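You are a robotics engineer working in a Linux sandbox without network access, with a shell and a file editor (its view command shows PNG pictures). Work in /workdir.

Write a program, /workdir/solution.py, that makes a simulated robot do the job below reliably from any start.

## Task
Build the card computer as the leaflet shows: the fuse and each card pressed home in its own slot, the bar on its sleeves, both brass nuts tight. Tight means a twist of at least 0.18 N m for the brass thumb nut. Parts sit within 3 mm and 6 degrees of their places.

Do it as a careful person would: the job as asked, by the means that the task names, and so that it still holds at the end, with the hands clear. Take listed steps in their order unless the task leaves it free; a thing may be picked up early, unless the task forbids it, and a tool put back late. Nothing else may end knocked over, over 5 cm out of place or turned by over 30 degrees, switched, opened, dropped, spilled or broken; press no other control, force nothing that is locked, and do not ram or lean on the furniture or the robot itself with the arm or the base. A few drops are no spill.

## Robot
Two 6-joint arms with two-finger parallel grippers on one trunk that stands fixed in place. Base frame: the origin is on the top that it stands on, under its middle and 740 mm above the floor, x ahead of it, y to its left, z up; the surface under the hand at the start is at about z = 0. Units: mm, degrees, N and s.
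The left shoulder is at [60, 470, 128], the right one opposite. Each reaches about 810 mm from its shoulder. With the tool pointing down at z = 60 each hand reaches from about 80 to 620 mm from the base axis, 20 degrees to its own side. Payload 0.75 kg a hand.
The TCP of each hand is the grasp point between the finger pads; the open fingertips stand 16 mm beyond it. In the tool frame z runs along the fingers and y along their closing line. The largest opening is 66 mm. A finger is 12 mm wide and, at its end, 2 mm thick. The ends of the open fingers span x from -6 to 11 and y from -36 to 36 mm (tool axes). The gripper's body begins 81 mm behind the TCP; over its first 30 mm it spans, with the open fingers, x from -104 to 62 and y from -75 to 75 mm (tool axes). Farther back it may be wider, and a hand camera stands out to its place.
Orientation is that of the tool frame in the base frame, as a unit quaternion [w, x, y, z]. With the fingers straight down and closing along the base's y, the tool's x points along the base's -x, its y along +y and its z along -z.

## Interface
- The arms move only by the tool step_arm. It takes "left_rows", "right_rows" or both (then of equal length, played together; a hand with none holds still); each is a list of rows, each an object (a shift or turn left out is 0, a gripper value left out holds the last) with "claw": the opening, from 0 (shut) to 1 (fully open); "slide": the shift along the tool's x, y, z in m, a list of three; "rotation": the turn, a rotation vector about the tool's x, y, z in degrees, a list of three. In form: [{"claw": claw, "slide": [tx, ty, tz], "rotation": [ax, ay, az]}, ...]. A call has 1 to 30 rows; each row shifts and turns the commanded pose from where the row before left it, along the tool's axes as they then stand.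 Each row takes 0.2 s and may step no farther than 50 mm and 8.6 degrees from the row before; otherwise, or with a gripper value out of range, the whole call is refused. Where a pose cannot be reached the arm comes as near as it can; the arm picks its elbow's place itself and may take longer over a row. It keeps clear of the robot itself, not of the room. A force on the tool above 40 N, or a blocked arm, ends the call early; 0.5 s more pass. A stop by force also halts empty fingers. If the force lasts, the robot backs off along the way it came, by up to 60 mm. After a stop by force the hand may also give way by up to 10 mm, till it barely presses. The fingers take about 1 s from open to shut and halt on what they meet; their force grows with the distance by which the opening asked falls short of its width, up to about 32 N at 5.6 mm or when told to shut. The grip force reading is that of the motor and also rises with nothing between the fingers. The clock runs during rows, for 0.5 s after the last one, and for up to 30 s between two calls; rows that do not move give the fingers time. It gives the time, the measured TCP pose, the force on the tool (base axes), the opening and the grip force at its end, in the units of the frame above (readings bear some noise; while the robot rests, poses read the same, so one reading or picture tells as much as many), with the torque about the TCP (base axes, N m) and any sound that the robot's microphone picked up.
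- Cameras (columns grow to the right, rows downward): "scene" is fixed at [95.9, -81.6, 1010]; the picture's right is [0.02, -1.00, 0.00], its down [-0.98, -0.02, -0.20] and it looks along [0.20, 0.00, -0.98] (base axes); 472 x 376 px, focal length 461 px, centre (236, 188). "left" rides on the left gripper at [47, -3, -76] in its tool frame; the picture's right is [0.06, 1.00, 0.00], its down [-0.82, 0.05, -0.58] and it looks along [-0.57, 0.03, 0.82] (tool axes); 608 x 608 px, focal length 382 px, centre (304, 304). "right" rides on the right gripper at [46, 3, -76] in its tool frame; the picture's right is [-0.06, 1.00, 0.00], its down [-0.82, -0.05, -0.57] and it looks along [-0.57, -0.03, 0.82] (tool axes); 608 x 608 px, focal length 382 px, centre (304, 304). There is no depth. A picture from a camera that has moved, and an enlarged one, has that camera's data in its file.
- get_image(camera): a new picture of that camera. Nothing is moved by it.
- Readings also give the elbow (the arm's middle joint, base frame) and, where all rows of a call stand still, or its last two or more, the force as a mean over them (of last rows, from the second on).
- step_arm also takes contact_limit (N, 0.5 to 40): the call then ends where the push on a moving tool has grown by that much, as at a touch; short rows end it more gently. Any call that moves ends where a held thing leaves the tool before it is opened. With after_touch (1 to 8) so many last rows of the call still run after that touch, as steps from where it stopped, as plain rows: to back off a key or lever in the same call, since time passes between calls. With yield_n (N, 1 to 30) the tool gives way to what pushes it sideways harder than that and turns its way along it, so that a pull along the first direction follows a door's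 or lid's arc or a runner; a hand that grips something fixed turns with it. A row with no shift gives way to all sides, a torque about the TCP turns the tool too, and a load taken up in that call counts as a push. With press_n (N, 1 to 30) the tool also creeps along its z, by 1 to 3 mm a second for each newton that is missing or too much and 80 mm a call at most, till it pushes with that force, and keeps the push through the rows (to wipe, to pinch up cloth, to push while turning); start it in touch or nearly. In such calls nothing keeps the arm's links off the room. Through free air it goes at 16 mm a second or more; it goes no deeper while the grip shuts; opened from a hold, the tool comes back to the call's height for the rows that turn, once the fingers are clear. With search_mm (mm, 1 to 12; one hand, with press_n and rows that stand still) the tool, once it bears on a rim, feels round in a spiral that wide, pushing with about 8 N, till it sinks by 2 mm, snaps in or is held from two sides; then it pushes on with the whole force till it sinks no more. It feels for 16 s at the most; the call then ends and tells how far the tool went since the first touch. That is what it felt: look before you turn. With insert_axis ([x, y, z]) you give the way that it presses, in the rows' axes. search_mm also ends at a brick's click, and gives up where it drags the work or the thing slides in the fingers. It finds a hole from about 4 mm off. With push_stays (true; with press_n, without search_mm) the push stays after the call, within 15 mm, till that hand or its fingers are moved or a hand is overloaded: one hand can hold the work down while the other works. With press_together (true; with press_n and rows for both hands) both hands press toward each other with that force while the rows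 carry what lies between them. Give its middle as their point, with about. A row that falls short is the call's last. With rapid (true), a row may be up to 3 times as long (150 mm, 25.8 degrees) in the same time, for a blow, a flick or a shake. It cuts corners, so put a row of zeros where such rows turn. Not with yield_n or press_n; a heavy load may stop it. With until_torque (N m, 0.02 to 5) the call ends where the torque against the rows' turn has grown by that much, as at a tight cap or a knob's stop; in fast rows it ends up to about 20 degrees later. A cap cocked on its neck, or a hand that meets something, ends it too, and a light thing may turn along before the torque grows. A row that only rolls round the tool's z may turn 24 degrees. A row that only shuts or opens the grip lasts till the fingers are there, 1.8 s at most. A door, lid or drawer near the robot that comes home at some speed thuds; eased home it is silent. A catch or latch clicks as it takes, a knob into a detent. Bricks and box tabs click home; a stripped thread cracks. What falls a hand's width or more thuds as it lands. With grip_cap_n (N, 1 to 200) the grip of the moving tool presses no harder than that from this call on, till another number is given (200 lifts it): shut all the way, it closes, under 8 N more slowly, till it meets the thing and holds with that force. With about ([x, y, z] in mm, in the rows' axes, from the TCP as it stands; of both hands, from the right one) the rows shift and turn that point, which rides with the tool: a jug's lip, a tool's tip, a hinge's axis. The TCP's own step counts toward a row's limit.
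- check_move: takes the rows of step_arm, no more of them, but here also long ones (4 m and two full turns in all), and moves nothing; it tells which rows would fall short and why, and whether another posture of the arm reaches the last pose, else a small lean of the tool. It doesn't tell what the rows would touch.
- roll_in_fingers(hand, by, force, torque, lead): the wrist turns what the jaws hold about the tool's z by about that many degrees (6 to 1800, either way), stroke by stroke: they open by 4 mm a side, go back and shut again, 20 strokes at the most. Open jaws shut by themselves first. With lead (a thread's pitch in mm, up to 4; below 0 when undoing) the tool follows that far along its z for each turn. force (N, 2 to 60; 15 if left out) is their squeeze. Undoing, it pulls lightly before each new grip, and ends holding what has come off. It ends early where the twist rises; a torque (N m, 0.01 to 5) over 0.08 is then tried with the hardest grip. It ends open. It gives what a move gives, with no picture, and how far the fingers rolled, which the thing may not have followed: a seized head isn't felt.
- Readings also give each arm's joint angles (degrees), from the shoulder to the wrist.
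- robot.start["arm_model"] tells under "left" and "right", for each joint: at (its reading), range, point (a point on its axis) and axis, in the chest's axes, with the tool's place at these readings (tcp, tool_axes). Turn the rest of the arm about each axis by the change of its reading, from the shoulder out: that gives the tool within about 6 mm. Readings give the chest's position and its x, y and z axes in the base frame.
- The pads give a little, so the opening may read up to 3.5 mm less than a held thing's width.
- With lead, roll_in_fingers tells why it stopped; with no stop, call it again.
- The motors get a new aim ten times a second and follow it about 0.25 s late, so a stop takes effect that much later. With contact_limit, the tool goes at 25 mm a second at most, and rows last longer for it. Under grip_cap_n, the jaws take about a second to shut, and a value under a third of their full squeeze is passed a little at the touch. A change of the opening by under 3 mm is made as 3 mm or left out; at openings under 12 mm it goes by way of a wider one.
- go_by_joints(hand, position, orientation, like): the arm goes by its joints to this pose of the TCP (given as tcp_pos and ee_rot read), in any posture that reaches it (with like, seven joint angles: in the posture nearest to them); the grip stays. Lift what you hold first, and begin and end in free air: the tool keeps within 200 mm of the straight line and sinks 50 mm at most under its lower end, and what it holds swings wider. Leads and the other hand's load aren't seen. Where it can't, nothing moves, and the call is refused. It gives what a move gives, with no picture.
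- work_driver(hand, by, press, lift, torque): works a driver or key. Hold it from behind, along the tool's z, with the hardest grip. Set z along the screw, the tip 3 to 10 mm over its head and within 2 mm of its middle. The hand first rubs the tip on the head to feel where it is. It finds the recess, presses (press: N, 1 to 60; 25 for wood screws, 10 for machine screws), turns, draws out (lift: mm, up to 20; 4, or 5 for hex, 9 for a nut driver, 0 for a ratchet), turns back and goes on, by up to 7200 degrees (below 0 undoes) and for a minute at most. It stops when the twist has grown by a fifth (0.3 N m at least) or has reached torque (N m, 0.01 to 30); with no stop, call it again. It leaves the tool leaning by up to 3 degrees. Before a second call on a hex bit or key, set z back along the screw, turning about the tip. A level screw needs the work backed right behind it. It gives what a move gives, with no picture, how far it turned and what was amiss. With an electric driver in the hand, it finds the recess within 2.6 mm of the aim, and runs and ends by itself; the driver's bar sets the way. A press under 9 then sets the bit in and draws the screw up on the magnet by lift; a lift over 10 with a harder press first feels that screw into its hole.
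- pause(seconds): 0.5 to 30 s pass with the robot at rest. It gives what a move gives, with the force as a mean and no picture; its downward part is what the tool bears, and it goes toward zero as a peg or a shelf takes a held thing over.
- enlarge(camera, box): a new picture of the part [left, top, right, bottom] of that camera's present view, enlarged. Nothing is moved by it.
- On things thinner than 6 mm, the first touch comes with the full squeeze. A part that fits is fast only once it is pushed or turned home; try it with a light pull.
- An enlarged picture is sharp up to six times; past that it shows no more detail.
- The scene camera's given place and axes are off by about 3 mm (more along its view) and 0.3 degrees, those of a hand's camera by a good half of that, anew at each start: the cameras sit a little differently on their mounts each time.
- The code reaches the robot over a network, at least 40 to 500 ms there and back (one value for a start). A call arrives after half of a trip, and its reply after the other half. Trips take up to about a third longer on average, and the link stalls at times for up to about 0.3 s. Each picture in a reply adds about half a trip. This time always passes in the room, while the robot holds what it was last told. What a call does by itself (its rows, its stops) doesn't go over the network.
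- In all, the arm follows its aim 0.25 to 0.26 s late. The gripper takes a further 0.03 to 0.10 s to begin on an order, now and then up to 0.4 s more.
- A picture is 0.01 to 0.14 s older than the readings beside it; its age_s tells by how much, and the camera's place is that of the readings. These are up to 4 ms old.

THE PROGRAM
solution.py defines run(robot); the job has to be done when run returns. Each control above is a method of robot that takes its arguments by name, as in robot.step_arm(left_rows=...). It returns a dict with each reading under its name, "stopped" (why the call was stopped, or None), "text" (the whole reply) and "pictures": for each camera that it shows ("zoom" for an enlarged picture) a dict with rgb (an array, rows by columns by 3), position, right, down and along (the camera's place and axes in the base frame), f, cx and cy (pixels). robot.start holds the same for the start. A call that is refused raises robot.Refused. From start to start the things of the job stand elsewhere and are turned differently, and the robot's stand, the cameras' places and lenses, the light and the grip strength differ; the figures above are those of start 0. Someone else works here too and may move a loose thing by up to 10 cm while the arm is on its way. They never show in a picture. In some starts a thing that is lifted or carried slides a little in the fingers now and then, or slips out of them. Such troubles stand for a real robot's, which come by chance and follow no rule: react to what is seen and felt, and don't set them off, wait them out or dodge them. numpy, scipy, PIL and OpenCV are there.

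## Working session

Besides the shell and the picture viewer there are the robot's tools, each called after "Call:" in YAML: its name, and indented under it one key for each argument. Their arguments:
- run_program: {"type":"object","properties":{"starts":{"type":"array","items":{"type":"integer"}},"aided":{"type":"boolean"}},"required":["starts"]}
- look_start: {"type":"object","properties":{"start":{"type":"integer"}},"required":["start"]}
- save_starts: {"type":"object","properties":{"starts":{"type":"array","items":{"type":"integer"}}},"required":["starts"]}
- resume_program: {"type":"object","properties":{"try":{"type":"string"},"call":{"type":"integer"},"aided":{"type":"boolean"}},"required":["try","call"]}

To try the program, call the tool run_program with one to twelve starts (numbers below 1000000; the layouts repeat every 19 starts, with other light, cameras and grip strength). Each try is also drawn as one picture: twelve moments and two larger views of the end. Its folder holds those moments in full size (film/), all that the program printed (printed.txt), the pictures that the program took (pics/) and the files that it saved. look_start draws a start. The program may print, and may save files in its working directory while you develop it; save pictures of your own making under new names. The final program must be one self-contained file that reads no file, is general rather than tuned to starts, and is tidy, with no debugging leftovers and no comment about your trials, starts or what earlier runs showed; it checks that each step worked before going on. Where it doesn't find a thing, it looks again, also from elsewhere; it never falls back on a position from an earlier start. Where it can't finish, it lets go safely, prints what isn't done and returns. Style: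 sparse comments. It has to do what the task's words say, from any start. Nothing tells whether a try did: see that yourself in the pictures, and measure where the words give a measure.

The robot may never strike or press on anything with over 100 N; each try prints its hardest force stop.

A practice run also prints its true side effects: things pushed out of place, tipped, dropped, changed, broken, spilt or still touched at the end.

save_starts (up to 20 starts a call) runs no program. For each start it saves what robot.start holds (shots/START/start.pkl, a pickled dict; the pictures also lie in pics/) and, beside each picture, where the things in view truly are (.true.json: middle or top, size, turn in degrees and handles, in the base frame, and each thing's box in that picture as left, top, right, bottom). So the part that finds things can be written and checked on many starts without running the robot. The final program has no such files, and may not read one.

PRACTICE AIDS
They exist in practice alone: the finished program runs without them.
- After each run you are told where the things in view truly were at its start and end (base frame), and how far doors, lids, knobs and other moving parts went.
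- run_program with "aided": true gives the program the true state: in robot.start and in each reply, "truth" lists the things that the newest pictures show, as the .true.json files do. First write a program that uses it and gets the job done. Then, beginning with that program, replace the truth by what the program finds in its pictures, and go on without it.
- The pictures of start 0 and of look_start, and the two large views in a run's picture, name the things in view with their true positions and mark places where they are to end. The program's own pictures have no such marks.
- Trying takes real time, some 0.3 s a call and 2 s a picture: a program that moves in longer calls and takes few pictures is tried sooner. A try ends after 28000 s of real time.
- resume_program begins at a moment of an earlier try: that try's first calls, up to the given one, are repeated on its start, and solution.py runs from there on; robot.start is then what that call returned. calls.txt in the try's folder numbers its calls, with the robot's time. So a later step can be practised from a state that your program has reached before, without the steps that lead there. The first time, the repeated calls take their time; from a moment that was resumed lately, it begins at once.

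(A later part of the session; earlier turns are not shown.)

```bash
cd /workdir && cat src/a_geom.py src/b_parts.py src/c_vision.py
```

```text
"""Builds the card computer: cards, fuse, sleeves, bar and nuts, in the leaflet's order.

All poses are 4x4 matrices in the frame of the computer's base plate (mm, degrees): x runs from the
processor slot to the serial slot and z = 0 is the bench. The hand cameras are located by fitting
edge models to their pictures, and the same fits keep correcting the arms' readings.
"""
import itertools

import cv2
import numpy as np
from numpy.linalg import inv, norm
from scipy.spatial import ConvexHull
from scipy.spatial.transform import Rotation

UP = np.array([0.0, 0.0, 1.0])


class Trouble(Exception):
    pass


# ---------------------------------------------------------------- poses

def frame(x=0.0, y=0.0, z=0.0, rx=0.0, ry=0.0, rz=0.0):
    T = np.eye(4)
    T[:3, :3] = cv2.Rodrigues(np.radians([rx, ry, rz]))[0]
    T[:3, 3] = x, y, z
    return T


def turn_of(R):
    return Rotation.from_matrix(R[:3, :3]).as_rotvec(degrees=True)


def gap(A, B):
    """Shift and turn that take pose A to pose B."""
    return np.r_[B[:3, 3] - A[:3, 3], turn_of(B[:3, :3] @ A[:3, :3].T)]


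def moved(T, change):
    out = frame(0, 0, 0, *np.r_[change, 0, 0, 0][3:6]) @ T
    out[:3, 3] = T[:3, 3] + change[:3]
    return out


def raised(T, dz):
    return moved(T, [0, 0, dz])


def apply(T, points):
    return np.asarray(points, float) @ T[:3, :3].T + T[:3, 3]


def heading(T):
    return np.degrees(np.arctan2(T[1, 0], T[0, 0]))


def lean(T):
    return np.degrees(np.arccos(np.clip(T[2, 2], -1, 1)))


def unit(v):
    return v / (norm(v, axis=-1, keepdims=True) + 1e-12)


def hand_pose(point, yaw, tilt=0.0):
    """Fingers down, camera facing yaw; a tilt swings the fingers forward about their closing line."""
    return frame(*point, rz=yaw) @ frame(ry=180) @ frame(ry=-tilt)


# ---------------------------------------------------------------- solid models

class Piece:
    """A convex solid of one colour. Edges of a plain piece are not looked for."""

    def __init__(self, points, colour, plain=False):
        self.points = np.array(points, float)
        self.colour = colour
        hull = ConvexHull(self.points)
        faces = hull.equations
        self.planes = np.unique(faces.round(4) + 0.0, axis=0)
        self.edges = []
        for i, around in enumerate([] if plain else hull.neighbors):
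            for k, j in enumerate(around):
                if j > i and faces[i, :3] @ faces[j, :3] < 0.9999:
                    ends = self.points[np.delete(hull.simplices[i], k)]
                    self.edges.append(np.vstack([ends, faces[i, :3], faces[j, :3]]))


def box(xs, ys, zs, colour, plain=False):
    return Piece(list(itertools.product(xs, ys, zs)), colour, plain)


def cylinder(x, y, radius, zs, colour, plain=False, sides=24):
    a = np.linspace(0, 2 * np.pi, sides, endpoint=False)
    r = radius * 2 / (1 + np.cos(np.pi / sides))
    return Piece([(x + r * np.cos(t), y + r * np.sin(t), z) for t in a for z in zs], colour, plain)


class Shape:
    def __init__(self, pieces):
        self.pieces = pieces
        self.points = np.vstack([p.points for p in pieces])
        self.planes = np.vstack([p.planes for p in pieces]).astype(np.float32)
        counts = [len(p.planes) for p in pieces]
        self.first = np.cumsum([0] + counts[:-1])
        self.owner = np.repeat(np.arange(len(pieces)), counts)
        self.colours = np.array([p.colour for p in pieces], float)
        self.edges = np.array([e for p in pieces for e in p.edges]).reshape(-1, 4, 3)

    def cast(self, pose, origin, rays):
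        """Distance to the solid along each ray, and the shaded colour there."""
        back = inv(pose)
        slope = (rays @ back[:3, :3].T).astype(np.float32) @ self.planes[:, :3].T
        slope[np.abs(slope) < 1e-7] = 1e-7
        t = -(self.planes @ np.r_[apply(back, origin), 1]).astype(np.float32) / slope
        entering = np.where(slope < 0, t, -np.inf)
        enter = np.maximum.reduceat(entering, self.first, axis=1)
        leave = np.minimum.reduceat(np.where(slope > 0, t, np.inf), self.first, axis=1)
        enter[(enter > leave) | (enter < 0)] = np.inf
        piece = enter.argmin(1)
        face = np.where(self.owner == piece[:, None], entering, -np.inf).argmax(1)
        shade = 0.62 + 0.38 * (self.planes[face, :3] @ pose[2, :3])
        return enter.min(1), self.colours[piece] * shade[:, None]


# ---------------------------------------------------------------- the parts

BENCH, STEEL, GREEN, DARK, CREAM = (85, 112, 138), (180, 182, 184), (35, 100, 55), (42, 41, 41), (205, 203, 190)
PINK, BRASS, FUSE_GREEN = (165, 90, 105), (205, 155, 35), (40, 150, 50)
CARD_COLOURS = {"processor": (190, 50, 50), "memory": (45, 85, 160), "program": (180, 140, 30),
                "video": (205, 203, 190), "sound": (100, 60, 155), "serial": (220, 115, 40)}
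SLOT_X = {name: 32.0 * (i - 2.5) for i, name in enumerate(CARD_COLOURS)}
ROD_X, ROD_TOP, BOARD_TOP, GUIDE_TOP = 112.0, 109.5, 9.5, 52.0
SOCKET = np.array([-113.0, -42.0, 25.5])


def board_pieces():
    pieces = [box((-131.6, 131.6), (-71.6, 71.6), (0, 3), STEEL), box((-126, 126), (-60.1, 60.1), (7.9, BOARD_TOP), GREEN),
              box(SOCKET[0] + np.array([-5.2, 5.2]), SOCKET[1] + np.array([-16.7, 16.7]), (BOARD_TOP, SOCKET[2]), DARK)]
    for name, x in SLOT_X.items():
        pieces += [box((x - 4.85, x + 4.85), (-31.5, 42.2), (BOARD_TOP, 20.6), DARK),
                   box((x - 13.3, x - 4.85), (-23.8, 33.9), (BOARD_TOP, 20), CARD_COLOURS[name])]
    slots = list(SLOT_X.values())
    for s in (-1, 1):
        pieces.append(box((-92, 92), (51.5 * s, 55.1 * s), (BOARD_TOP, GUIDE_TOP), CREAM))
        pieces += [box((x - 1.1, x + 1.1), (46.7 * s, 51.5 * s), (BOARD_TOP, GUIDE_TOP - 5), (70, 70, 65), True) for x in slots]
        for a, b in zip([-93.1] + slots, slots + [93.1]):
            top = [(a + (3.1 if a > -90 else 1.1), GUIDE_TOP), (b - (3.1 if b < 90 else 1.1), GUIDE_TOP)]
            outline = top + [(x, z) for x in (a + 1.1, b - 1.1) for z in (BOARD_TOP, GUIDE_TOP - 4)]
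            pieces.append(Piece([(x, y * s, z) for x, z in outline for y in (46.5, 51.5)], CREAM))
        pieces.append(cylinder(ROD_X * s, 0, 3, (BOARD_TOP, ROD_TOP), (130, 135, 130), True, 8))
    return pieces


def finger_blind(width):
    """A generous outline of both fingers, in the tool frame."""
    tip = [(x, y, 19) for x in (-4, 12) for y in (-1.5, 5)]
    blade = tip + [(x, y, z) for x, z in ((24, -25), (-36, -50)) for y in (-1.5, 26)]
    knuckle = [(x, y, z) for x, z in ((22, -24), (31, -33), (36, -48), (20, -66), (-36, -66), (-36, -50)) for y in (1, 30)]
    return Shape([Piece(np.array(p) * [1, s, 1] + [0, s * width / 2, 0], DARK, True) for p in (blade, knuckle) for s in (-1, 1)])


# ---------------------------------------------------------------- fitting models to pictures

class View:
    """A picture, the camera's pose, and the solids that hide part of it."""

    def __init__(self, picture, pose, blinds=()):
        self.rgb = np.ascontiguousarray(picture["rgb"])
        self.tones = cv2.GaussianBlur(16 * np.sqrt(self.rgb.astype(np.float32)), (0, 0), 0.9)
        self.f = picture["f"]
        self.centre = np.array([picture["cx"], picture["cy"]]) - 0.5
        self.size = np.array(self.rgb.shape[1::-1])
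        self.pose = pose
        self.blinds = list(blinds)

    def project(self, points):
        local = apply(inv(self.pose), points)
        depth = np.maximum(local[..., 2], 1e-3)
        return local[..., :2] / depth[..., None] * self.f + self.centre, depth

    def rays(self, pixels):
        flat = (pixels - self.centre) / self.f
        return unit(np.c_[flat, np.ones(len(flat))]) @ self.pose[:3, :3].T

    def shows(self, points, margin=4):
        pixels, depth = self.project(points)
        inside = (depth > 15) & (pixels > margin).all(1) & (pixels < self.size - margin).all(1)
        for shape, place in self.blinds:
            sight = apply(inv(self.pose), points[inside])
            hit = shape.cast(place, np.zeros(3), unit(sight))[0]
            inside[inside] = hit > norm(sight, axis=1)
        return inside

    def render(self, scene, pixels):
        rays = self.rays(pixels)
        distance = np.full(len(rays), np.inf)
        colour = np.tile(np.array(BENCH, float), (len(rays), 1))
        for shape, pose in scene:
            d, c = shape.cast(pose, self.pose[:3, 3], rays)
            nearer = d < distance
            distance[nearer], colour[nearer] = d[nearer], c[nearer]
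        return distance, colour

    def sample(self, image, pixels):
        pixels = pixels.astype(np.float32)
        return cv2.remap(image, pixels[..., 0], pixels[..., 1], cv2.INTER_LINEAR, borderMode=cv2.BORDER_REPLICATE)


def expected_edges(view, shape, pose, scene):
    """Points on the model's visible edges, with the colour step that each should show."""
    eye = view.pose[:3, 3]
    a, b = apply(pose, shape.edges[:, 0]), apply(pose, shape.edges[:, 1])
    normals = shape.edges[:, 2:] @ pose[:3, :3].T
    facing = (normals * (eye - a)[:, None]).sum(2) > 0
    crease = (normals[:, 0] * normals[:, 1]).sum(1) < 0.8
    usable = np.where(crease, facing.any(1), facing[:, 0] != facing[:, 1])
    span = norm(np.cross(b - a, unit(eye - a)), axis=1) * view.f / norm(eye - (a + b) / 2, axis=1)
    count = np.where(usable, np.minimum(np.round(span / 6 + 0.25), 40), 0).astype(int)
    edge = np.repeat(np.arange(len(a)), count)
    rank = np.arange(len(edge)) - np.repeat(np.cumsum(count) - count, count)
    along = 0.05 + 0.9 * (rank + 0.5) / count[edge]
    points = a[edge] + (b - a)[edge] * along[:, None]
    keep = view.shows(points)
    edge, along, points = edge[keep], along[keep], points[keep]
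    pixels = view.project(points)[0]
    tangent = unit(view.project(points + 0.1 * unit(b - a)[edge])[0] - pixels)
    across = tangent[:, ::-1] * [-1, 1]
    distance, colour = view.render([(shape, pose)] + scene, np.vstack([pixels + 1.2 * across, pixels - 1.2 * across]))
    distance, tones = distance.reshape(2, -1), 16 * np.sqrt(colour).reshape(2, -1, 3)
    own = norm(points - eye, axis=1)
    step = tones[0] - tones[1]
    keep = (distance.min(0) > own - 2.5 - 0.015 * own) & (norm(step, axis=1) > 24)
    return edge[keep], along[keep], points[keep], across[keep], unit(step[keep])


def edge_candidates(view, points, across, step, reach):
    """Offsets (px) and strengths of the best matching steps across each expected edge."""
    pixels, depth = view.project(points)
    limit = np.maximum(reach * view.f / depth, 2.5)
    half = min(int(limit.max()) + 3, 120)
    offsets = np.arange(-half, half + 1.0)
    line = pixels[:, None] + across[:, None] * offsets[:, None]
    side = across[:, None, ::-1] * [1.5, -1.5]
    profile = sum(view.sample(view.tones, line + k * side) for k in (-1, 0, 1)) / 3
    change = (profile[:, 2:] - profile[:, :-2]) / 2
    response = (change * step[:, None]).sum(2)
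    left, mid, right = response[:, :-2], response[:, 1:-1], response[:, 2:]
    likeness = mid / (norm(change[:, 1:-1], axis=2) + 1e-6)
    peak = (mid >= left) & (mid > right) & (mid > 2.5) & (np.abs(offsets[2:-2]) < limit[:, None])
    strength = np.where(peak, likeness ** 2 * mid / (np.abs(mid) + 10), 0)
    exact = offsets[2:-2] + np.where(peak, 0.5 * (left - right) / np.minimum(left - 2 * mid + right, -1e-6), 0)
    best = np.argsort(-strength, axis=1)[:, :5]
    return np.take_along_axis(exact, best, 1), np.take_along_axis(strength, best, 1)


class Fit:
    def __init__(self, pose, score=0.0, count=0, information=None):
        self.pose, self.score, self.count, self.information = pose, score, count, information


def fit_model(shape, guess, views, scene, spread, pivot=None, reach=6.0):
    """Moves the model from the guess until its edges lie on those in the pictures.

    spread is the guess's standard deviation along and about the axes of the pivot, or its covariance.
    The score is the share of the expected edges that were found.
    """
    pivot = guess if pivot is None else pivot
    prior = inv(spread if np.ndim(spread) == 2 else np.diag(np.square(np.array(spread, float))))
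    x = np.zeros(6)

    def posed(state):
        return pivot @ frame(*state) @ inv(pivot) @ guess

    stages = [reach] + [r for r in (7.0, 3.0, 1.5) if r < 0.8 * reach] + [1.2]
    for stage, radius in enumerate(stages):
        pose, rows = posed(x), []
        for view in views:
            edge, _, points, across, step = expected_edges(view, shape, pose, scene)
            if len(edge) < 3:
                continue
            pixels, depth = view.project(points)
            shifted = [view.project(apply(posed(x + d) @ inv(pose), points))[0] for d in 0.01 * np.eye(6)]
            slope = np.stack([((s - pixels) * across).sum(1) / 0.01 for s in shifted], 1)
            found, strength = edge_candidates(view, points, across, step, radius)
            scale = depth / view.f
            weight = 1 / ((0.6 * scale) ** 2 + 0.15 ** 2 * np.bincount(edge)[edge])
            rows.append((slope * scale[:, None], found * scale[:, None], strength, scale, weight))
        if sum(len(r[0]) for r in rows) < 12:
            return Fit(guess)
        J, found, strength, scale, weight = (np.concatenate(c) for c in zip(*rows))

        def support(dx, blur):
            miss = found - (J @ dx)[:, None]
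            return strength * np.exp(-0.5 * (miss / np.maximum(blur, 0.8 * scale)[:, None]) ** 2)

        dx = np.zeros(6)
        if stage == 0:
            sideways = pivot[:3, :3].T @ views[0].pose[:3, :2]
            grid = np.linspace(-0.8 * radius, 0.8 * radius, 13)
            trials = [np.r_[sideways @ g, 0, 0, 0] for g in itertools.product(grid, grid)]
            dx = max(trials, key=lambda d: support(d, radius / 9).max(1) @ np.sqrt(weight) * np.exp(-0.5 * (d @ d) / radius ** 2))
        for blur in np.geomspace(radius / 4, radius / 8, 6):
            share = support(dx, blur)
            share /= share.sum(1, keepdims=True) + 0.08
            w = share.sum(1) * weight
            information = J.T @ (J * w[:, None])
            dx = np.linalg.solve(information + prior, J.T @ ((share * found).sum(1) * weight) - prior @ x)
        x = x + dx
    near = np.abs(found - (J @ dx)[:, None]) < np.maximum(0.45, 1.3 * scale)[:, None]
    return Fit(posed(x), (near & (strength > 0.15)).any(1).mean(), len(J), information)
```

```bash
cd /workdir && cat src/d_arm.py dev/lib.py dev/base0.py dev/fit.py dev/board_fit.py dev/coarse.py
```

```text
# ---------------------------------------------------------------- the arms

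class Link:
    """The connection to the robot, with its latest readings."""

    def __init__(self, robot):
        self.robot = robot
        self.state = dict(robot.start)

    def call(self, control, **arguments):
        reply = getattr(self.robot, control)(**arguments)
        self.state.update(reply)
        return reply


def camera_pose(picture):
    T = frame(*picture["position"])
    T[:3, :3] = Rotation.from_matrix(np.array([picture[k] for k in ("right", "down", "along")]).T).as_matrix()
    return T


def rows_between(poses):
    steps = [inv(a) @ b for a, b in zip(poses, poses[1:])]
    return [{"slide": (s[:3, 3] / 1000).tolist(), "rotation": turn_of(s).tolist()} for s in steps]


def line(start, end, step, turn=6.0):
    change = gap(start, end)
    count = int(max(1, np.ceil(norm(change[:3]) / step), np.ceil(norm(change[3:]) / turn)))
    return [moved(start, change * (i + 1) / count) for i in range(count)]


class Arm:
    """One arm. Its readings are corrected by a Kalman filter over joint offsets, sag, base and camera mount."""

    PRIOR = np.r_[1, 1, 1, 2.5, 2.5, 3, 2, 2.5, 4, 4, 5, 5, 4, 0.5, 0.5, 0.5, 0.7, 0.7, 0.7, 0.2, 0.2, 0.2]
    SCATTER = np.diag(np.square([0.3, 0.3, 0.3, 0.07, 0.07, 0.07]))

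    def __init__(self, link, side):
        self.link, self.side = link, side
        model = link.state["arm_model"][side]
        used = [i for i, axis in enumerate(model["axis"]) if norm(axis) > 0.5]
        self.used = used
        chest = frame(*link.state["chest position"])
        chest[:3, :3] = Rotation.from_matrix(np.array(link.state["chest axes"]).T).as_matrix()
        self.zero = np.array(model["at"])[used]
        self.limits = np.array(model["range"])[used]
        self.pivots = apply(chest, np.array(model["point"])[used])
        self.axes = unit(np.array(model["axis"])[used]) @ chest[:3, :3].T
        tool = frame(*model["tcp"])
        tool[:3, :3] = Rotation.from_matrix(np.array(model["tool_axes"]).T).as_matrix()
        self.home = chest @ tool
        self.mount = inv(self.home) @ camera_pose(link.state["pictures"][side])
        self.true_mount = self.mount.copy()
        self.world = np.eye(4)
        self.errors = np.zeros(len(self.PRIOR))
        self.doubt = np.diag(np.square(self.PRIOR))
        self.aim = self.reading()

    def value(self, name):
        return self.link.state[f"{self.side}_{name}"]

    def joints(self):
        return np.array(self.value("joint angles"))[self.used]

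    def width(self):
        return self.value("gripper_width")

    def reading(self):
        T = frame(*self.value("tcp_pos"))
        T[:3, :3] = Rotation.from_quat(np.roll(self.value("ee_rot"), -1)).as_matrix()
        return T

    def chain(self, q):
        """Tool pose, and the point and direction of each joint, in the robot's base frame."""
        T, points, axes = np.eye(4), [], []
        for point, axis, angle in zip(self.pivots, self.axes, q - self.zero):
            points.append(T[:3, :3] @ point + T[:3, 3])
            axes.append(T[:3, :3] @ axis)
            joint = frame(0, 0, 0, *(axis * angle))
            joint[:3, 3] = point - joint[:3, :3] @ point
            T = T @ joint
        return T @ self.home, np.array(points), np.array(axes)

    def jacobian(self, q):
        T, points, axes = self.chain(q)
        return T, np.c_[np.radians(np.cross(axes, T[:3, 3] - points)), axes].T

    def solve(self, reading, seed, margin=3.0):
        """Joint angles for a pose as read, on the seed's branch; None when out of reach."""
        q, scale = np.array(seed, float), np.array([1, 1, 1, 4, 4, 4.0])
        for _ in range(40):
            T, J = self.jacobian(q)
            miss = gap(T, reading) * scale
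            if norm(miss) < 0.05:
                return q
            J = J * scale[:, None]
            dq = np.linalg.solve(J.T @ J + 0.01 * np.eye(6), J.T @ miss)
            q = np.clip(q + dq * min(1, 25 / np.abs(dq).max()), self.limits[:, 0] + margin, self.limits[:, 1] - margin)
        return None

    def corrected(self, q, reading, errors=None):
        """Where the tool truly is for a reading."""
        errors = self.errors if errors is None else errors
        T, points, axes = self.chain(q)
        masses = [(points[1] + points[2]) / 2, (points[2] + points[4]) / 2, 0.6 * points[4] + 0.4 * T[:3, 3]]
        load = [sum(np.cross(m - points[j], -UP) @ axes[j] for m in masses[first:]) for j, first in ((1, 0), (2, 1), (3, 2), (4, 2))]
        bent = self.chain(q + errors[:6] + np.r_[0, errors[6:10] * load / 1200, 0])[0]
        base = frame(*self.pivots[0])
        return self.world @ base @ frame(*errors[10:16]) @ inv(base) @ bent @ inv(T) @ reading @ frame(*errors[16:])

    def tool(self):
        return self.corrected(self.joints(), self.reading())

    def reading_for(self, target, seed=None):
        """The reading and joint angles that put the tool at the target."""
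        q = self.joints() if seed is None else seed
        reading = inv(self.world) @ target
        for _ in range(3):
            solved = self.solve(reading, q)
            if solved is not None:
                q = solved
            T = self.chain(q)[0]
            reading = T @ inv(self.corrected(q, T)) @ target
        return reading, solved

    def uncertainty(self, q, reading):
        """Sensitivity of the tool's pose (in its own axes) to the errors, and its covariance."""
        back = inv(self.corrected(q, reading))
        trials = self.errors + 0.01 * np.eye(len(self.errors))
        H = np.array([gap(np.eye(4), back @ self.corrected(q, reading, e)) / 0.01 for e in trials]).T
        return H, H @ self.doubt @ H.T + self.SCATTER

    def learn(self, H, covariance, change, information):
        gain = self.doubt @ H.T @ inv(covariance)
        self.errors = self.errors + gain @ change
        self.doubt = self.doubt - gain @ (covariance - inv(inv(covariance) + information)) @ gain.T

    def play(self, poses, rest=1, **options):
        """Commands a list of poses (as read). Returns why it stopped early, if it did."""
        rows = rows_between([self.aim] + poses) + [{}] * rest
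        for first in range(0, len(rows), 30):
            stopped = self.link.call("step_arm", **{f"{self.side}_rows": rows[first:first + 30]}, **options)["stopped"]
            if stopped:
                self.aim = self.reading()
                return stopped
        self.aim = poses[-1] if poses else self.aim
        return None

import glob,pickle,sys,time
for f in sorted(glob.glob('/workdir/src/*.py')): exec(compile(open(f).read(),f,'exec'))
from mos import mosaic
np.set_printoptions(precision=2,suppress=True,linewidth=170)
def cam_of(p):
    T=np.eye(4); T[:3,:3]=Rotation.from_matrix(np.array([p['right'],p['down'],p['along']]).T).as_matrix(); T[:3,3]=p['position']; return T
def tool_of(r,s):
    T=np.eye(4); q=r[s+'_ee_rot']; T[:3,:3]=Rotation.from_quat([q[1],q[2],q[3],q[0]]).as_matrix(); T[:3,3]=r[s+'_tcp_pos']; return T
def vec(T): return gap(np.eye(4),T)
def logview(p,W=np.eye(4)):
    C=cam_of(p); s=p['cam']
    return View(p,W@C,[(finger_blind(p['r'][s+'_gripper_width']),inv(C)@tool_of(p['r'],s))])
def overlay(view,items,scene=(),gamma=.8,blind=False):
    im=np.ascontiguousarray((255*(view.rgb[:,:,::-1]/255)**gamma).astype(np.uint8))
    if blind:
        g=np.mgrid[0:608:6,0:608:6].reshape(2,-1).T.astype(float); ok=view.shows(view.pose[:3,3]+view.rays(g)*300,-1)
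        for u,v in g[~ok].astype(int): im[v,u]=(0,0,255)
    for k,(sh,T) in enumerate(items):
        e,_,P,ac,st=expected_edges(view,sh,T,[i for j,i in enumerate(items) if j!=k]+list(scene))
        if not len(e): continue
        fo,s=edge_candidates(view,P,ac,st,1.2); px,d=view.project(P); good=((abs(fo)<np.maximum(.45*view.f/d,1.3)[:,None])&(s>.15)).any(1)
        for q,a,g in zip(px,ac,good):
            t=a[::-1]*[1,-1]*1.2; cv2.line(im,tuple(np.round((q-t)*16).astype(int)),tuple(np.round((q+t)*16).astype(int)),(0,255,255) if g else (255,0,255),1,cv2.LINE_AA,4)
    return im
import numpy as np, pickle, time
from scipy.spatial.transform import Rotation as Ro
np.set_printoptions(precision=2,suppress=True,linewidth=160)
def pose(r,s):
    T=np.eye(4); q=r[s+'_ee_rot']; T[:3,:3]=Ro.from_quat([q[1],q[2],q[3],q[0]]).as_matrix(); T[:3,3]=r[s+'_tcp_pos']; return T
def mk(p,yaw=0,tilt=0,roll=0):
    T=np.eye(4); T[:3,:3]=Ro.from_euler('z',yaw,degrees=True).as_matrix()@np.diag([-1.,1,-1])@Ro.from_euler('YX',[tilt,roll],degrees=True).as_matrix(); T[:3,3]=p; return T
def rows(A,B,step=30,turn=7):
    rv=Ro.from_matrix(A[:3,:3].T@B[:3,:3]).as_rotvec(degrees=True); d=B[:3,3]-A[:3,3]
    n=int(max(1,np.ceil(np.linalg.norm(d)/step),np.ceil(np.linalg.norm(rv)/turn)))
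    out=[]
    for i in range(n):
        R=A[:3,:3]@Ro.from_rotvec(rv*i/n,degrees=True).as_matrix()
        out.append({'slide':(R.T@d/n/1000).tolist(),'rotation':(rv/n).tolist()})
    return out
class X:
    def __init__(s,robot):
        s.robot=robot; s.r=robot.start; s.log=[]
    def step(s,side,rw,**k):
        s.r=s.robot.step_arm(**{side+'_rows':rw},**k)
        if s.r['stopped']: print('STOP',s.r['stopped'])
        return s.r
    def go(s,side,T,**k):
        rw=rows(pose(s.r,side),T)+[{}]*2
        for i in range(0,len(rw),30): s.step(side,rw[i:i+30],**k)
        pass
    def pic(s,cam,box=None,tag=''):
        r=s.robot.get_image(camera=cam) if box is None else s.robot.enlarge(camera=cam,box=box)
        p=dict(r['pictures'][cam if box is None else 'zoom']); p['cam']=cam; p['tag']=tag; p['box']=box
        p['r']={k:v for k,v in s.r.items() if k not in('pictures','text','truth','arm_model')}
        s.log.append(p); return p
    def save(s):
        pickle.dump({'log':s.log,'arm_model':s.robot.start.get('arm_model')},open('log.pkl','wb'))
def layout(robot):
    LL=pickle.load(open('/workdir/dev/layouts.pkl','rb'))
    def sc(i): return sum(any(np.linalg.norm(np.subtract(t['centre'],o['centre']))<3 for o in LL[i].get(t['name'],[])) for t in robot.start['truth'])
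    return LL[max(LL,key=sc)]
def aim(target,dist,yaw,tilt):
    T=mk([0,0,0],yaw,tilt); d=T[:3,:3]@np.array([-.36,0,.93]); cam=np.array(target)-d*dist
    T[:3,3]=cam-T[:3,:3]@np.array([46,0,-76.]); return T
def zoom(x,side,target,half,tag):
    p=x.pic(side,tag=tag); d=np.array(target)-p['position']; z=d@p['along']; H,W=p['rgb'].shape[:2]
    u=p['cx']+p['f']*(d@p['right'])/z; v=p['cy']+p['f']*(d@p['down'])/z; h=min(max(51,half*p['f']/z),H/2)
    u=np.clip(u,h,W-h); v=np.clip(v,h,H-h)
    x.pic(side,[int(u-h),int(v-h),int(u+h),int(v+h)],tag=tag)
import cv2,numpy as np,pickle,sys
from scipy.spatial.transform import Rotation as Ro
from scipy.optimize import least_squares
from scipy.ndimage import map_coordinates
np.set_printoptions(precision=2,suppress=True,linewidth=160)
def T_of(p):
    T=np.eye(4); R=np.array([p['right'],p['down'],p['along']]).T; u,_,vt=np.linalg.svd(R); T[:3,:3]=u@vt; T[:3,3]=p['position']; return T
def SE(v):
    T=np.eye(4); T[:3,:3]=Ro.from_rotvec(v[3:],degrees=True).as_matrix(); T[:3,3]=v[:3]; return T
def vec(T): return np.r_[T[:3,3],Ro.from_matrix(T[:3,:3]).as_rotvec(degrees=True)]
inv=np.linalg.inv
def ap(T,P): return P@T[:3,:3].T+T[:3,3]
def proj(p,C,P):
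    Q=ap(inv(C),P); z=np.maximum(Q[...,2],1e-3); return np.stack([Q[...,0]/z*p['f']+p['cx']-.5,Q[...,1]/z*p['f']+p['cy']-.5],-1)
def rect(x0,x1,y0,y1,z,r=0,sides='xXyY'):
    E={'x':[(x0,y0+r,z),(x0,y1-r,z)],'X':[(x1,y0+r,z),(x1,y1-r,z)],'y':[(x0+r,y0,z),(x1-r,y0,z)],'Y':[(x0+r,y1,z),(x1-r,y1,z)]}
    return [E[s] for s in sides]
def hidden(o,P,boxes,m=0.3):
    B=np.array(boxes,float); lo=B[:,0::2]+m; hi=B[:,1::2]-m
    d=(P-o); d[np.abs(d)<1e-9]=1e-9
    t0=(lo[None]-o)/d[:,None]; t1=(hi[None]-o)/d[:,None]
    a=np.minimum(t0,t1).max(2); b=np.maximum(t0,t1).min(2)
    return ((a<b)&(a<0.999)&(b>0)).any(1)
def prep(p,s=1.0):
    if 'g' not in p: p['g']=cv2.GaussianBlur(np.sqrt(p['rgb'].astype(np.float32))*16,(0,0),s)
    return p['g']
def fingers(p,uv):
    u=(uv[:,0]-p['cx'])/p['f']*381.9+304; v=(uv[:,1]-p['cy'])/p['f']*381.9+304
    L=np.array([(-20,270),(182,212),(196,255),(70,620),(-20,620)],np.float32); R=np.array([(630,255),(425,198),(420,240),(560,620),(630,620)],np.float32)
    return np.array([cv2.pointPolygonTest(L,(float(a),float(b)),False)>0 or cv2.pointPolygonTest(R,(float(a),float(b)),False)>0 for a,b in zip(u,v)])
def match(p,C,E,boxes,Rmm,sp=2.0,mask=fingers,thr=3.0):
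    E=np.array(E,float); ids=[];ts=[]
    for i,(a,b) in enumerate(E):
        n=max(1,int(np.linalg.norm(b-a)/sp)); ids+=[i]*n; ts+=list(0.08+0.84*(np.arange(n)+.5)/n)
    ids=np.array(ids); ts=np.array(ts); P=E[ids,0]+(E[ids,1]-E[ids,0])*ts[:,None]
    D=E[ids,1]-E[ids,0]; D/=np.linalg.norm(D,axis=1)[:,None]
    uv=proj(p,C,P); t=proj(p,C,P+.1*D)-uv; t/=np.linalg.norm(t,axis=1)[:,None]+1e-12; n=np.c_[-t[:,1],t[:,0]]
    z=ap(inv(C),P)[:,2]; H,W=p['rgb'].shape[:2]
    ok=(z>10)&(uv[:,0]>4)&(uv[:,0]<W-5)&(uv[:,1]>4)&(uv[:,1]<H-5)&~hidden(C[:3,3],P,boxes)
    if mask is not None: ok&=~mask(p,uv)
    ids,ts,uv,n,t,z=ids[ok],ts[ok],uv[ok],n[ok],t[ok],z[ok]
    if not len(ids): return ids,ts,uv,n
    Rp=np.maximum(Rmm*p['f']/z,1.5); K=int(Rp.max())+2; s=np.arange(-K,K+.1,.5)
    g=prep(p); prof=0
    for k in (-1.5,0,1.5):
        q=(uv[:,None]+n[:,None]*s[None,:,None]+t[:,None]*k).astype(np.float32)
        prof=prof+cv2.remap(g,q[...,0],q[...,1],cv2.INTER_LINEAR,borderMode=cv2.BORDER_REPLICATE)/3
    G=np.linalg.norm(prof[:,2:]-prof[:,:-2],axis=2); s=s[1:-1]
    pk=(G[:,1:-1]>=G[:,2:])&(G[:,1:-1]>G[:,:-2])&(G[:,1:-1]>thr)&(np.abs(s[1:-1])[None]<Rp[:,None])
    sc=np.where(pk,np.sqrt(G[:,1:-1])*np.exp(-(s[1:-1][None]/Rp[:,None])**2),0)
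    j=sc.argmax(1)+1; r=np.arange(len(j)); ok=sc.max(1)>0
    a,b,c=G[r,j-1],G[r,j],G[r,j+1]; off=s[j]+.5*.5*(a-c)/(a-2*b+c-1e-9)
    return ids[ok],ts[ok],(uv+n*off[:,None])[ok],n[ok]
def draw(p,C,E,boxes,scale=1,mask=None,col=(0,255,255)):
    im=cv2.resize(np.ascontiguousarray(p['rgb'][:,:,::-1]),None,fx=scale,fy=scale,interpolation=cv2.INTER_CUBIC)
    E=np.array(E,float)
    for a,b in E:
        n=max(2,int(np.linalg.norm(b-a)/1.0)); P=a+(b-a)*np.linspace(0,1,n)[:,None]
        ok=~hidden(C[:3,3],P,boxes)&(ap(inv(C),P)[:,2]>5); uv=(proj(p,C,P)+.5)*scale-.5
        for q in uv[ok]:
            x,y=int(round(q[0])),int(round(q[1]))
            if 0<=x<im.shape[1] and 0<=y<im.shape[0]: im[y,x]=col
    return im
def bundle(model,par,free,groups,Cs,sched,fixscale=None,mask=fingers,verbose=True):
    par=dict(par); Cs=list(Cs)
    for Rmm,fit in sched:
        E,boxes=model(par); names=free if fit else []
        M=[[(p,)+match(p,C,E,boxes,Rmm,mask=mask) for p in g] for g,C in zip(groups,Cs)]
        for it in range(3):
            E=np.array(model(par)[0],float); dE=[(np.array(model({**par,k:par[k]+.01})[0],float)-E)/.01 for k in names]
            N=len(names)+6*len(Cs); A=np.eye(N)*1e-2; b=np.zeros(N); rs=[]
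            for gi,(g,C) in enumerate(zip(M,Cs)):
                for p,ids,ts,uv,n in g:
                    if not len(ids): continue
                    pt=lambda E:E[ids,0]+(E[ids,1]-E[ids,0])*ts[:,None]
                    P=pt(E); sc=(ap(inv(C),P)[:,2]/p['f'])
                    f=lambda C,P:((proj(p,C,P)-uv)*n).sum(1)*sc
                    r=f(C,P); J=np.zeros((len(r),N))
                    for k in range(len(names)): J[:,k]=(f(C,P+.01*pt(dE[k]))-r)/.01
                    for k in range(6): J[:,len(names)+6*gi+k]=(f(SE(np.eye(6)[k]*.01)@C,P)-r)/.01
                    w=1/(1+(r/(Rmm/4))**2)/sc**1; A+=J.T@(J*w[:,None]); b-=J.T@(r*w); rs.append(r)
            d=np.linalg.solve(A,b)
            for k,nm in enumerate(names): par[nm]+=d[k]
            Cs=[SE(d[len(names)+6*i:len(names)+6*i+6])@C for i,C in enumerate(Cs)]
        r=np.concatenate(rs)
        if verbose: print(Rmm,len(r),'med',np.median(np.abs(r)).round(3))
    return par,Cs
import sys; sys.path.insert(0,'dev')
from fit import *
par=dict(px0=-135,px1=135,py=71,pz=3,bx0=-130,bx1=130,by=60,bz=8,pitch=32,cw=4.3,cy0=-31,cy1=43,cz=18,lw=13.3,ly0=-23,ly1=35,lz=17,gx=93,gy=55,gz=50,gm=51.5,gi=47,gs=3.2,gs0=1.1,fx0=-123,fx1=-113,fy0=-58,fy1=-24,fz=22,ch=4)
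def model(q):
    E=[];B=[]; q=type('o',(),q)
    E+=rect(q.px0,q.px1,-q.py,q.py,q.pz,5); B.append((q.px0,q.px1,-q.py,q.py,0,q.pz))
    E+=rect(q.bx0,q.bx1,-q.by,q.by,q.bz,4); B.append((q.bx0,q.bx1,-q.by,q.by,q.pz,q.bz))
    xs=[(i-2.5)*q.pitch for i in range(6)]
    for x in xs:
        E+=rect(x-q.cw,x+q.cw,q.cy0,q.cy1,q.cz,0,'XyY'); B.append((x-q.cw,x+q.cw,q.cy0,q.cy1,q.bz,q.cz))
        E+=rect(x-q.lw,x-q.cw,q.ly0,q.ly1,q.lz,0,'xyY'); B.append((x-q.lw,x-q.cw,q.ly0,q.ly1,q.bz,q.lz))
        E+=rect(x-q.cw,x+q.cw,q.cy0,q.cy1,q.cz,0,'x')
    for s in (-1,1):
        E+=[[(-q.gx,s*q.gy,q.gz),(q.gx,s*q.gy,q.gz)]]
        B.append((-q.gx,q.gx,*sorted((s*q.gi,s*q.gy)),q.bz,q.gz))
        for x in (-q.gx,q.gx): E+=[[(x,s*q.gi,q.gz),(x,s*q.gy,q.gz)],[(x,s*q.gi,q.bz),(x,s*q.gi,q.gz)]]
        b=[-q.gx]+[x+d for x in xs for d in(-q.gs,q.gs)]+[q.gx]
        for x0,x1 in zip(b[::2],b[1::2]):
            E+=[[(x0,s*q.gi,q.gz),(x1,s*q.gi,q.gz)],[(x0,s*q.gi,q.bz),(x1,s*q.gi,q.bz)]]
        for x in xs:
            for d in (-1,1): E+=[[(x+d*q.gs,s*q.gi,q.gz),(x+d*q.gs,s*q.gm,q.gz)],[(x+d*q.gs0,s*q.gi,q.bz),(x+d*q.gs0,s*q.gi,q.gz-q.ch)]]
    E+=rect(q.fx0,q.fx1,q.fy0,q.fy1,q.fz); B.append((q.fx0,q.fx1,q.fy0,q.fy1,q.bz,q.fz))
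    return E,B
if __name__=='__main__':
    L=pickle.load(open('runs/004_start1/log.pkl','rb'))['log']
    groups=[L[i:i+4] for i in range(0,len(L),4)]
    TB=SE(np.array([292,-157,0,0,0,-1.]))
    Cs=[inv(TB)@T_of(g[0]) for g in groups]
    free=[k for k in par if k not in('pitch','pz','gm','ch')]
    p2,Cs=bundle(model,par,free,groups,Cs,[(6,0),(5,0),(4,0),(4,1),(3,1),(3,1),(2,1),(2,1),(1.5,1),(1,1),(1,1),(.7,1),(.7,1)])
    print({k:round(float(v),2) for k,v in p2.items()})
    for g,C in zip(groups,Cs): print(vec(T_of(g[0])@inv(C)))
    pickle.dump((p2,Cs),open('dev/board1.pkl','wb'))
    E,B=model(p2)
    ims=[draw(L[i],Cs[i//4],E,B) for i in (9,7,22,38)]
    cv2.imwrite('pics/a.png',np.vstack([np.hstack(ims[:2]),np.hstack(ims[2:])]))
import sys; sys.path.insert(0,'dev')
from board_fit import *
import json
def rectify(p,C,z,box=(-50,650,-480,320),res=2.):
    x=np.arange(box[0],box[1],res); y=np.arange(box[2],box[3],res)
    P=np.stack(np.broadcast_arrays(x[:,None],y[None,:],z),-1).astype(float)
    uv=proj(p,C,P).astype(np.float32)
    return cv2.remap(p['rgb'],uv[...,0],uv[...,1],cv2.INTER_LINEAR)
COL=[(200,50,50),(45,85,160),(180,140,35),(210,208,195),(105,60,160),(225,115,40)]
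def feat(im):
    f=np.log(im.astype(np.float32)+12); m=f.mean(2,keepdims=True); return np.dstack([f-m,0.35*m])
def board_tpl(res):
    n=int(220/res); x=(np.arange(n)-n/2+.5)*res; return x
def find_board(p,C):
    res=2.; im=feat(rectify(p,C,20.))
    best=[]
    g=(np.arange(101)-50)*res
    for yaw in range(-40,41,3):
        c,s=np.cos(np.radians(yaw)),np.sin(np.radians(yaw))
        X=c*g[:,None]+s*g[None,:]; Y=-s*g[:,None]+c*g[None,:]
        t=np.zeros((101,101,3),np.uint8); t[:]=(35,95,55)
        for i,col in enumerate(COL):
            x=X-(i-2.5)*32
            t[(abs(x)<4.9)&(abs(Y-5)<37)]=(35,35,35); t[(abs(x+9.5)<5)&(abs(Y-5)<29)]=col
        m=((abs(X)<100)&(abs(Y-5)<30)).astype(np.float32)
        t=cv2.GaussianBlur(feat(t),(0,0),.8); t-= (t*m[...,None]).sum((0,1))/m.sum(); t*=m[...,None]
        num=cv2.filter2D(im[...,0],-1,t[...,0])
        for k in (1,2,3): num+=cv2.filter2D(im[...,k],-1,t[...,k])
        var=cv2.filter2D((im**2).sum(2),-1,m)-sum(cv2.filter2D(im[...,k],-1,m)**2 for k in range(4))/m.sum()
        sc=num/np.sqrt((np.maximum(var,0)+.01*m.sum())*(t**2).sum())
        i,j=np.unravel_index(sc.argmax(),sc.shape); best.append((sc[i,j],-50+i*res,-480+j*res,yaw))
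    return max(best)
if __name__=='__main__':
    out={}
    for i in range(19):
        d=pickle.load(open(f'shots/{i}/start.pkl','rb'))
        r=[find_board(d['pictures'][c],T_of(d['pictures'][c])) for c in('scene','right')]
        print(i,np.array(r[0]),np.array(r[1])); out[i]=max(r)
    pickle.dump(out,open('dev/boards.pkl','wb'))
```

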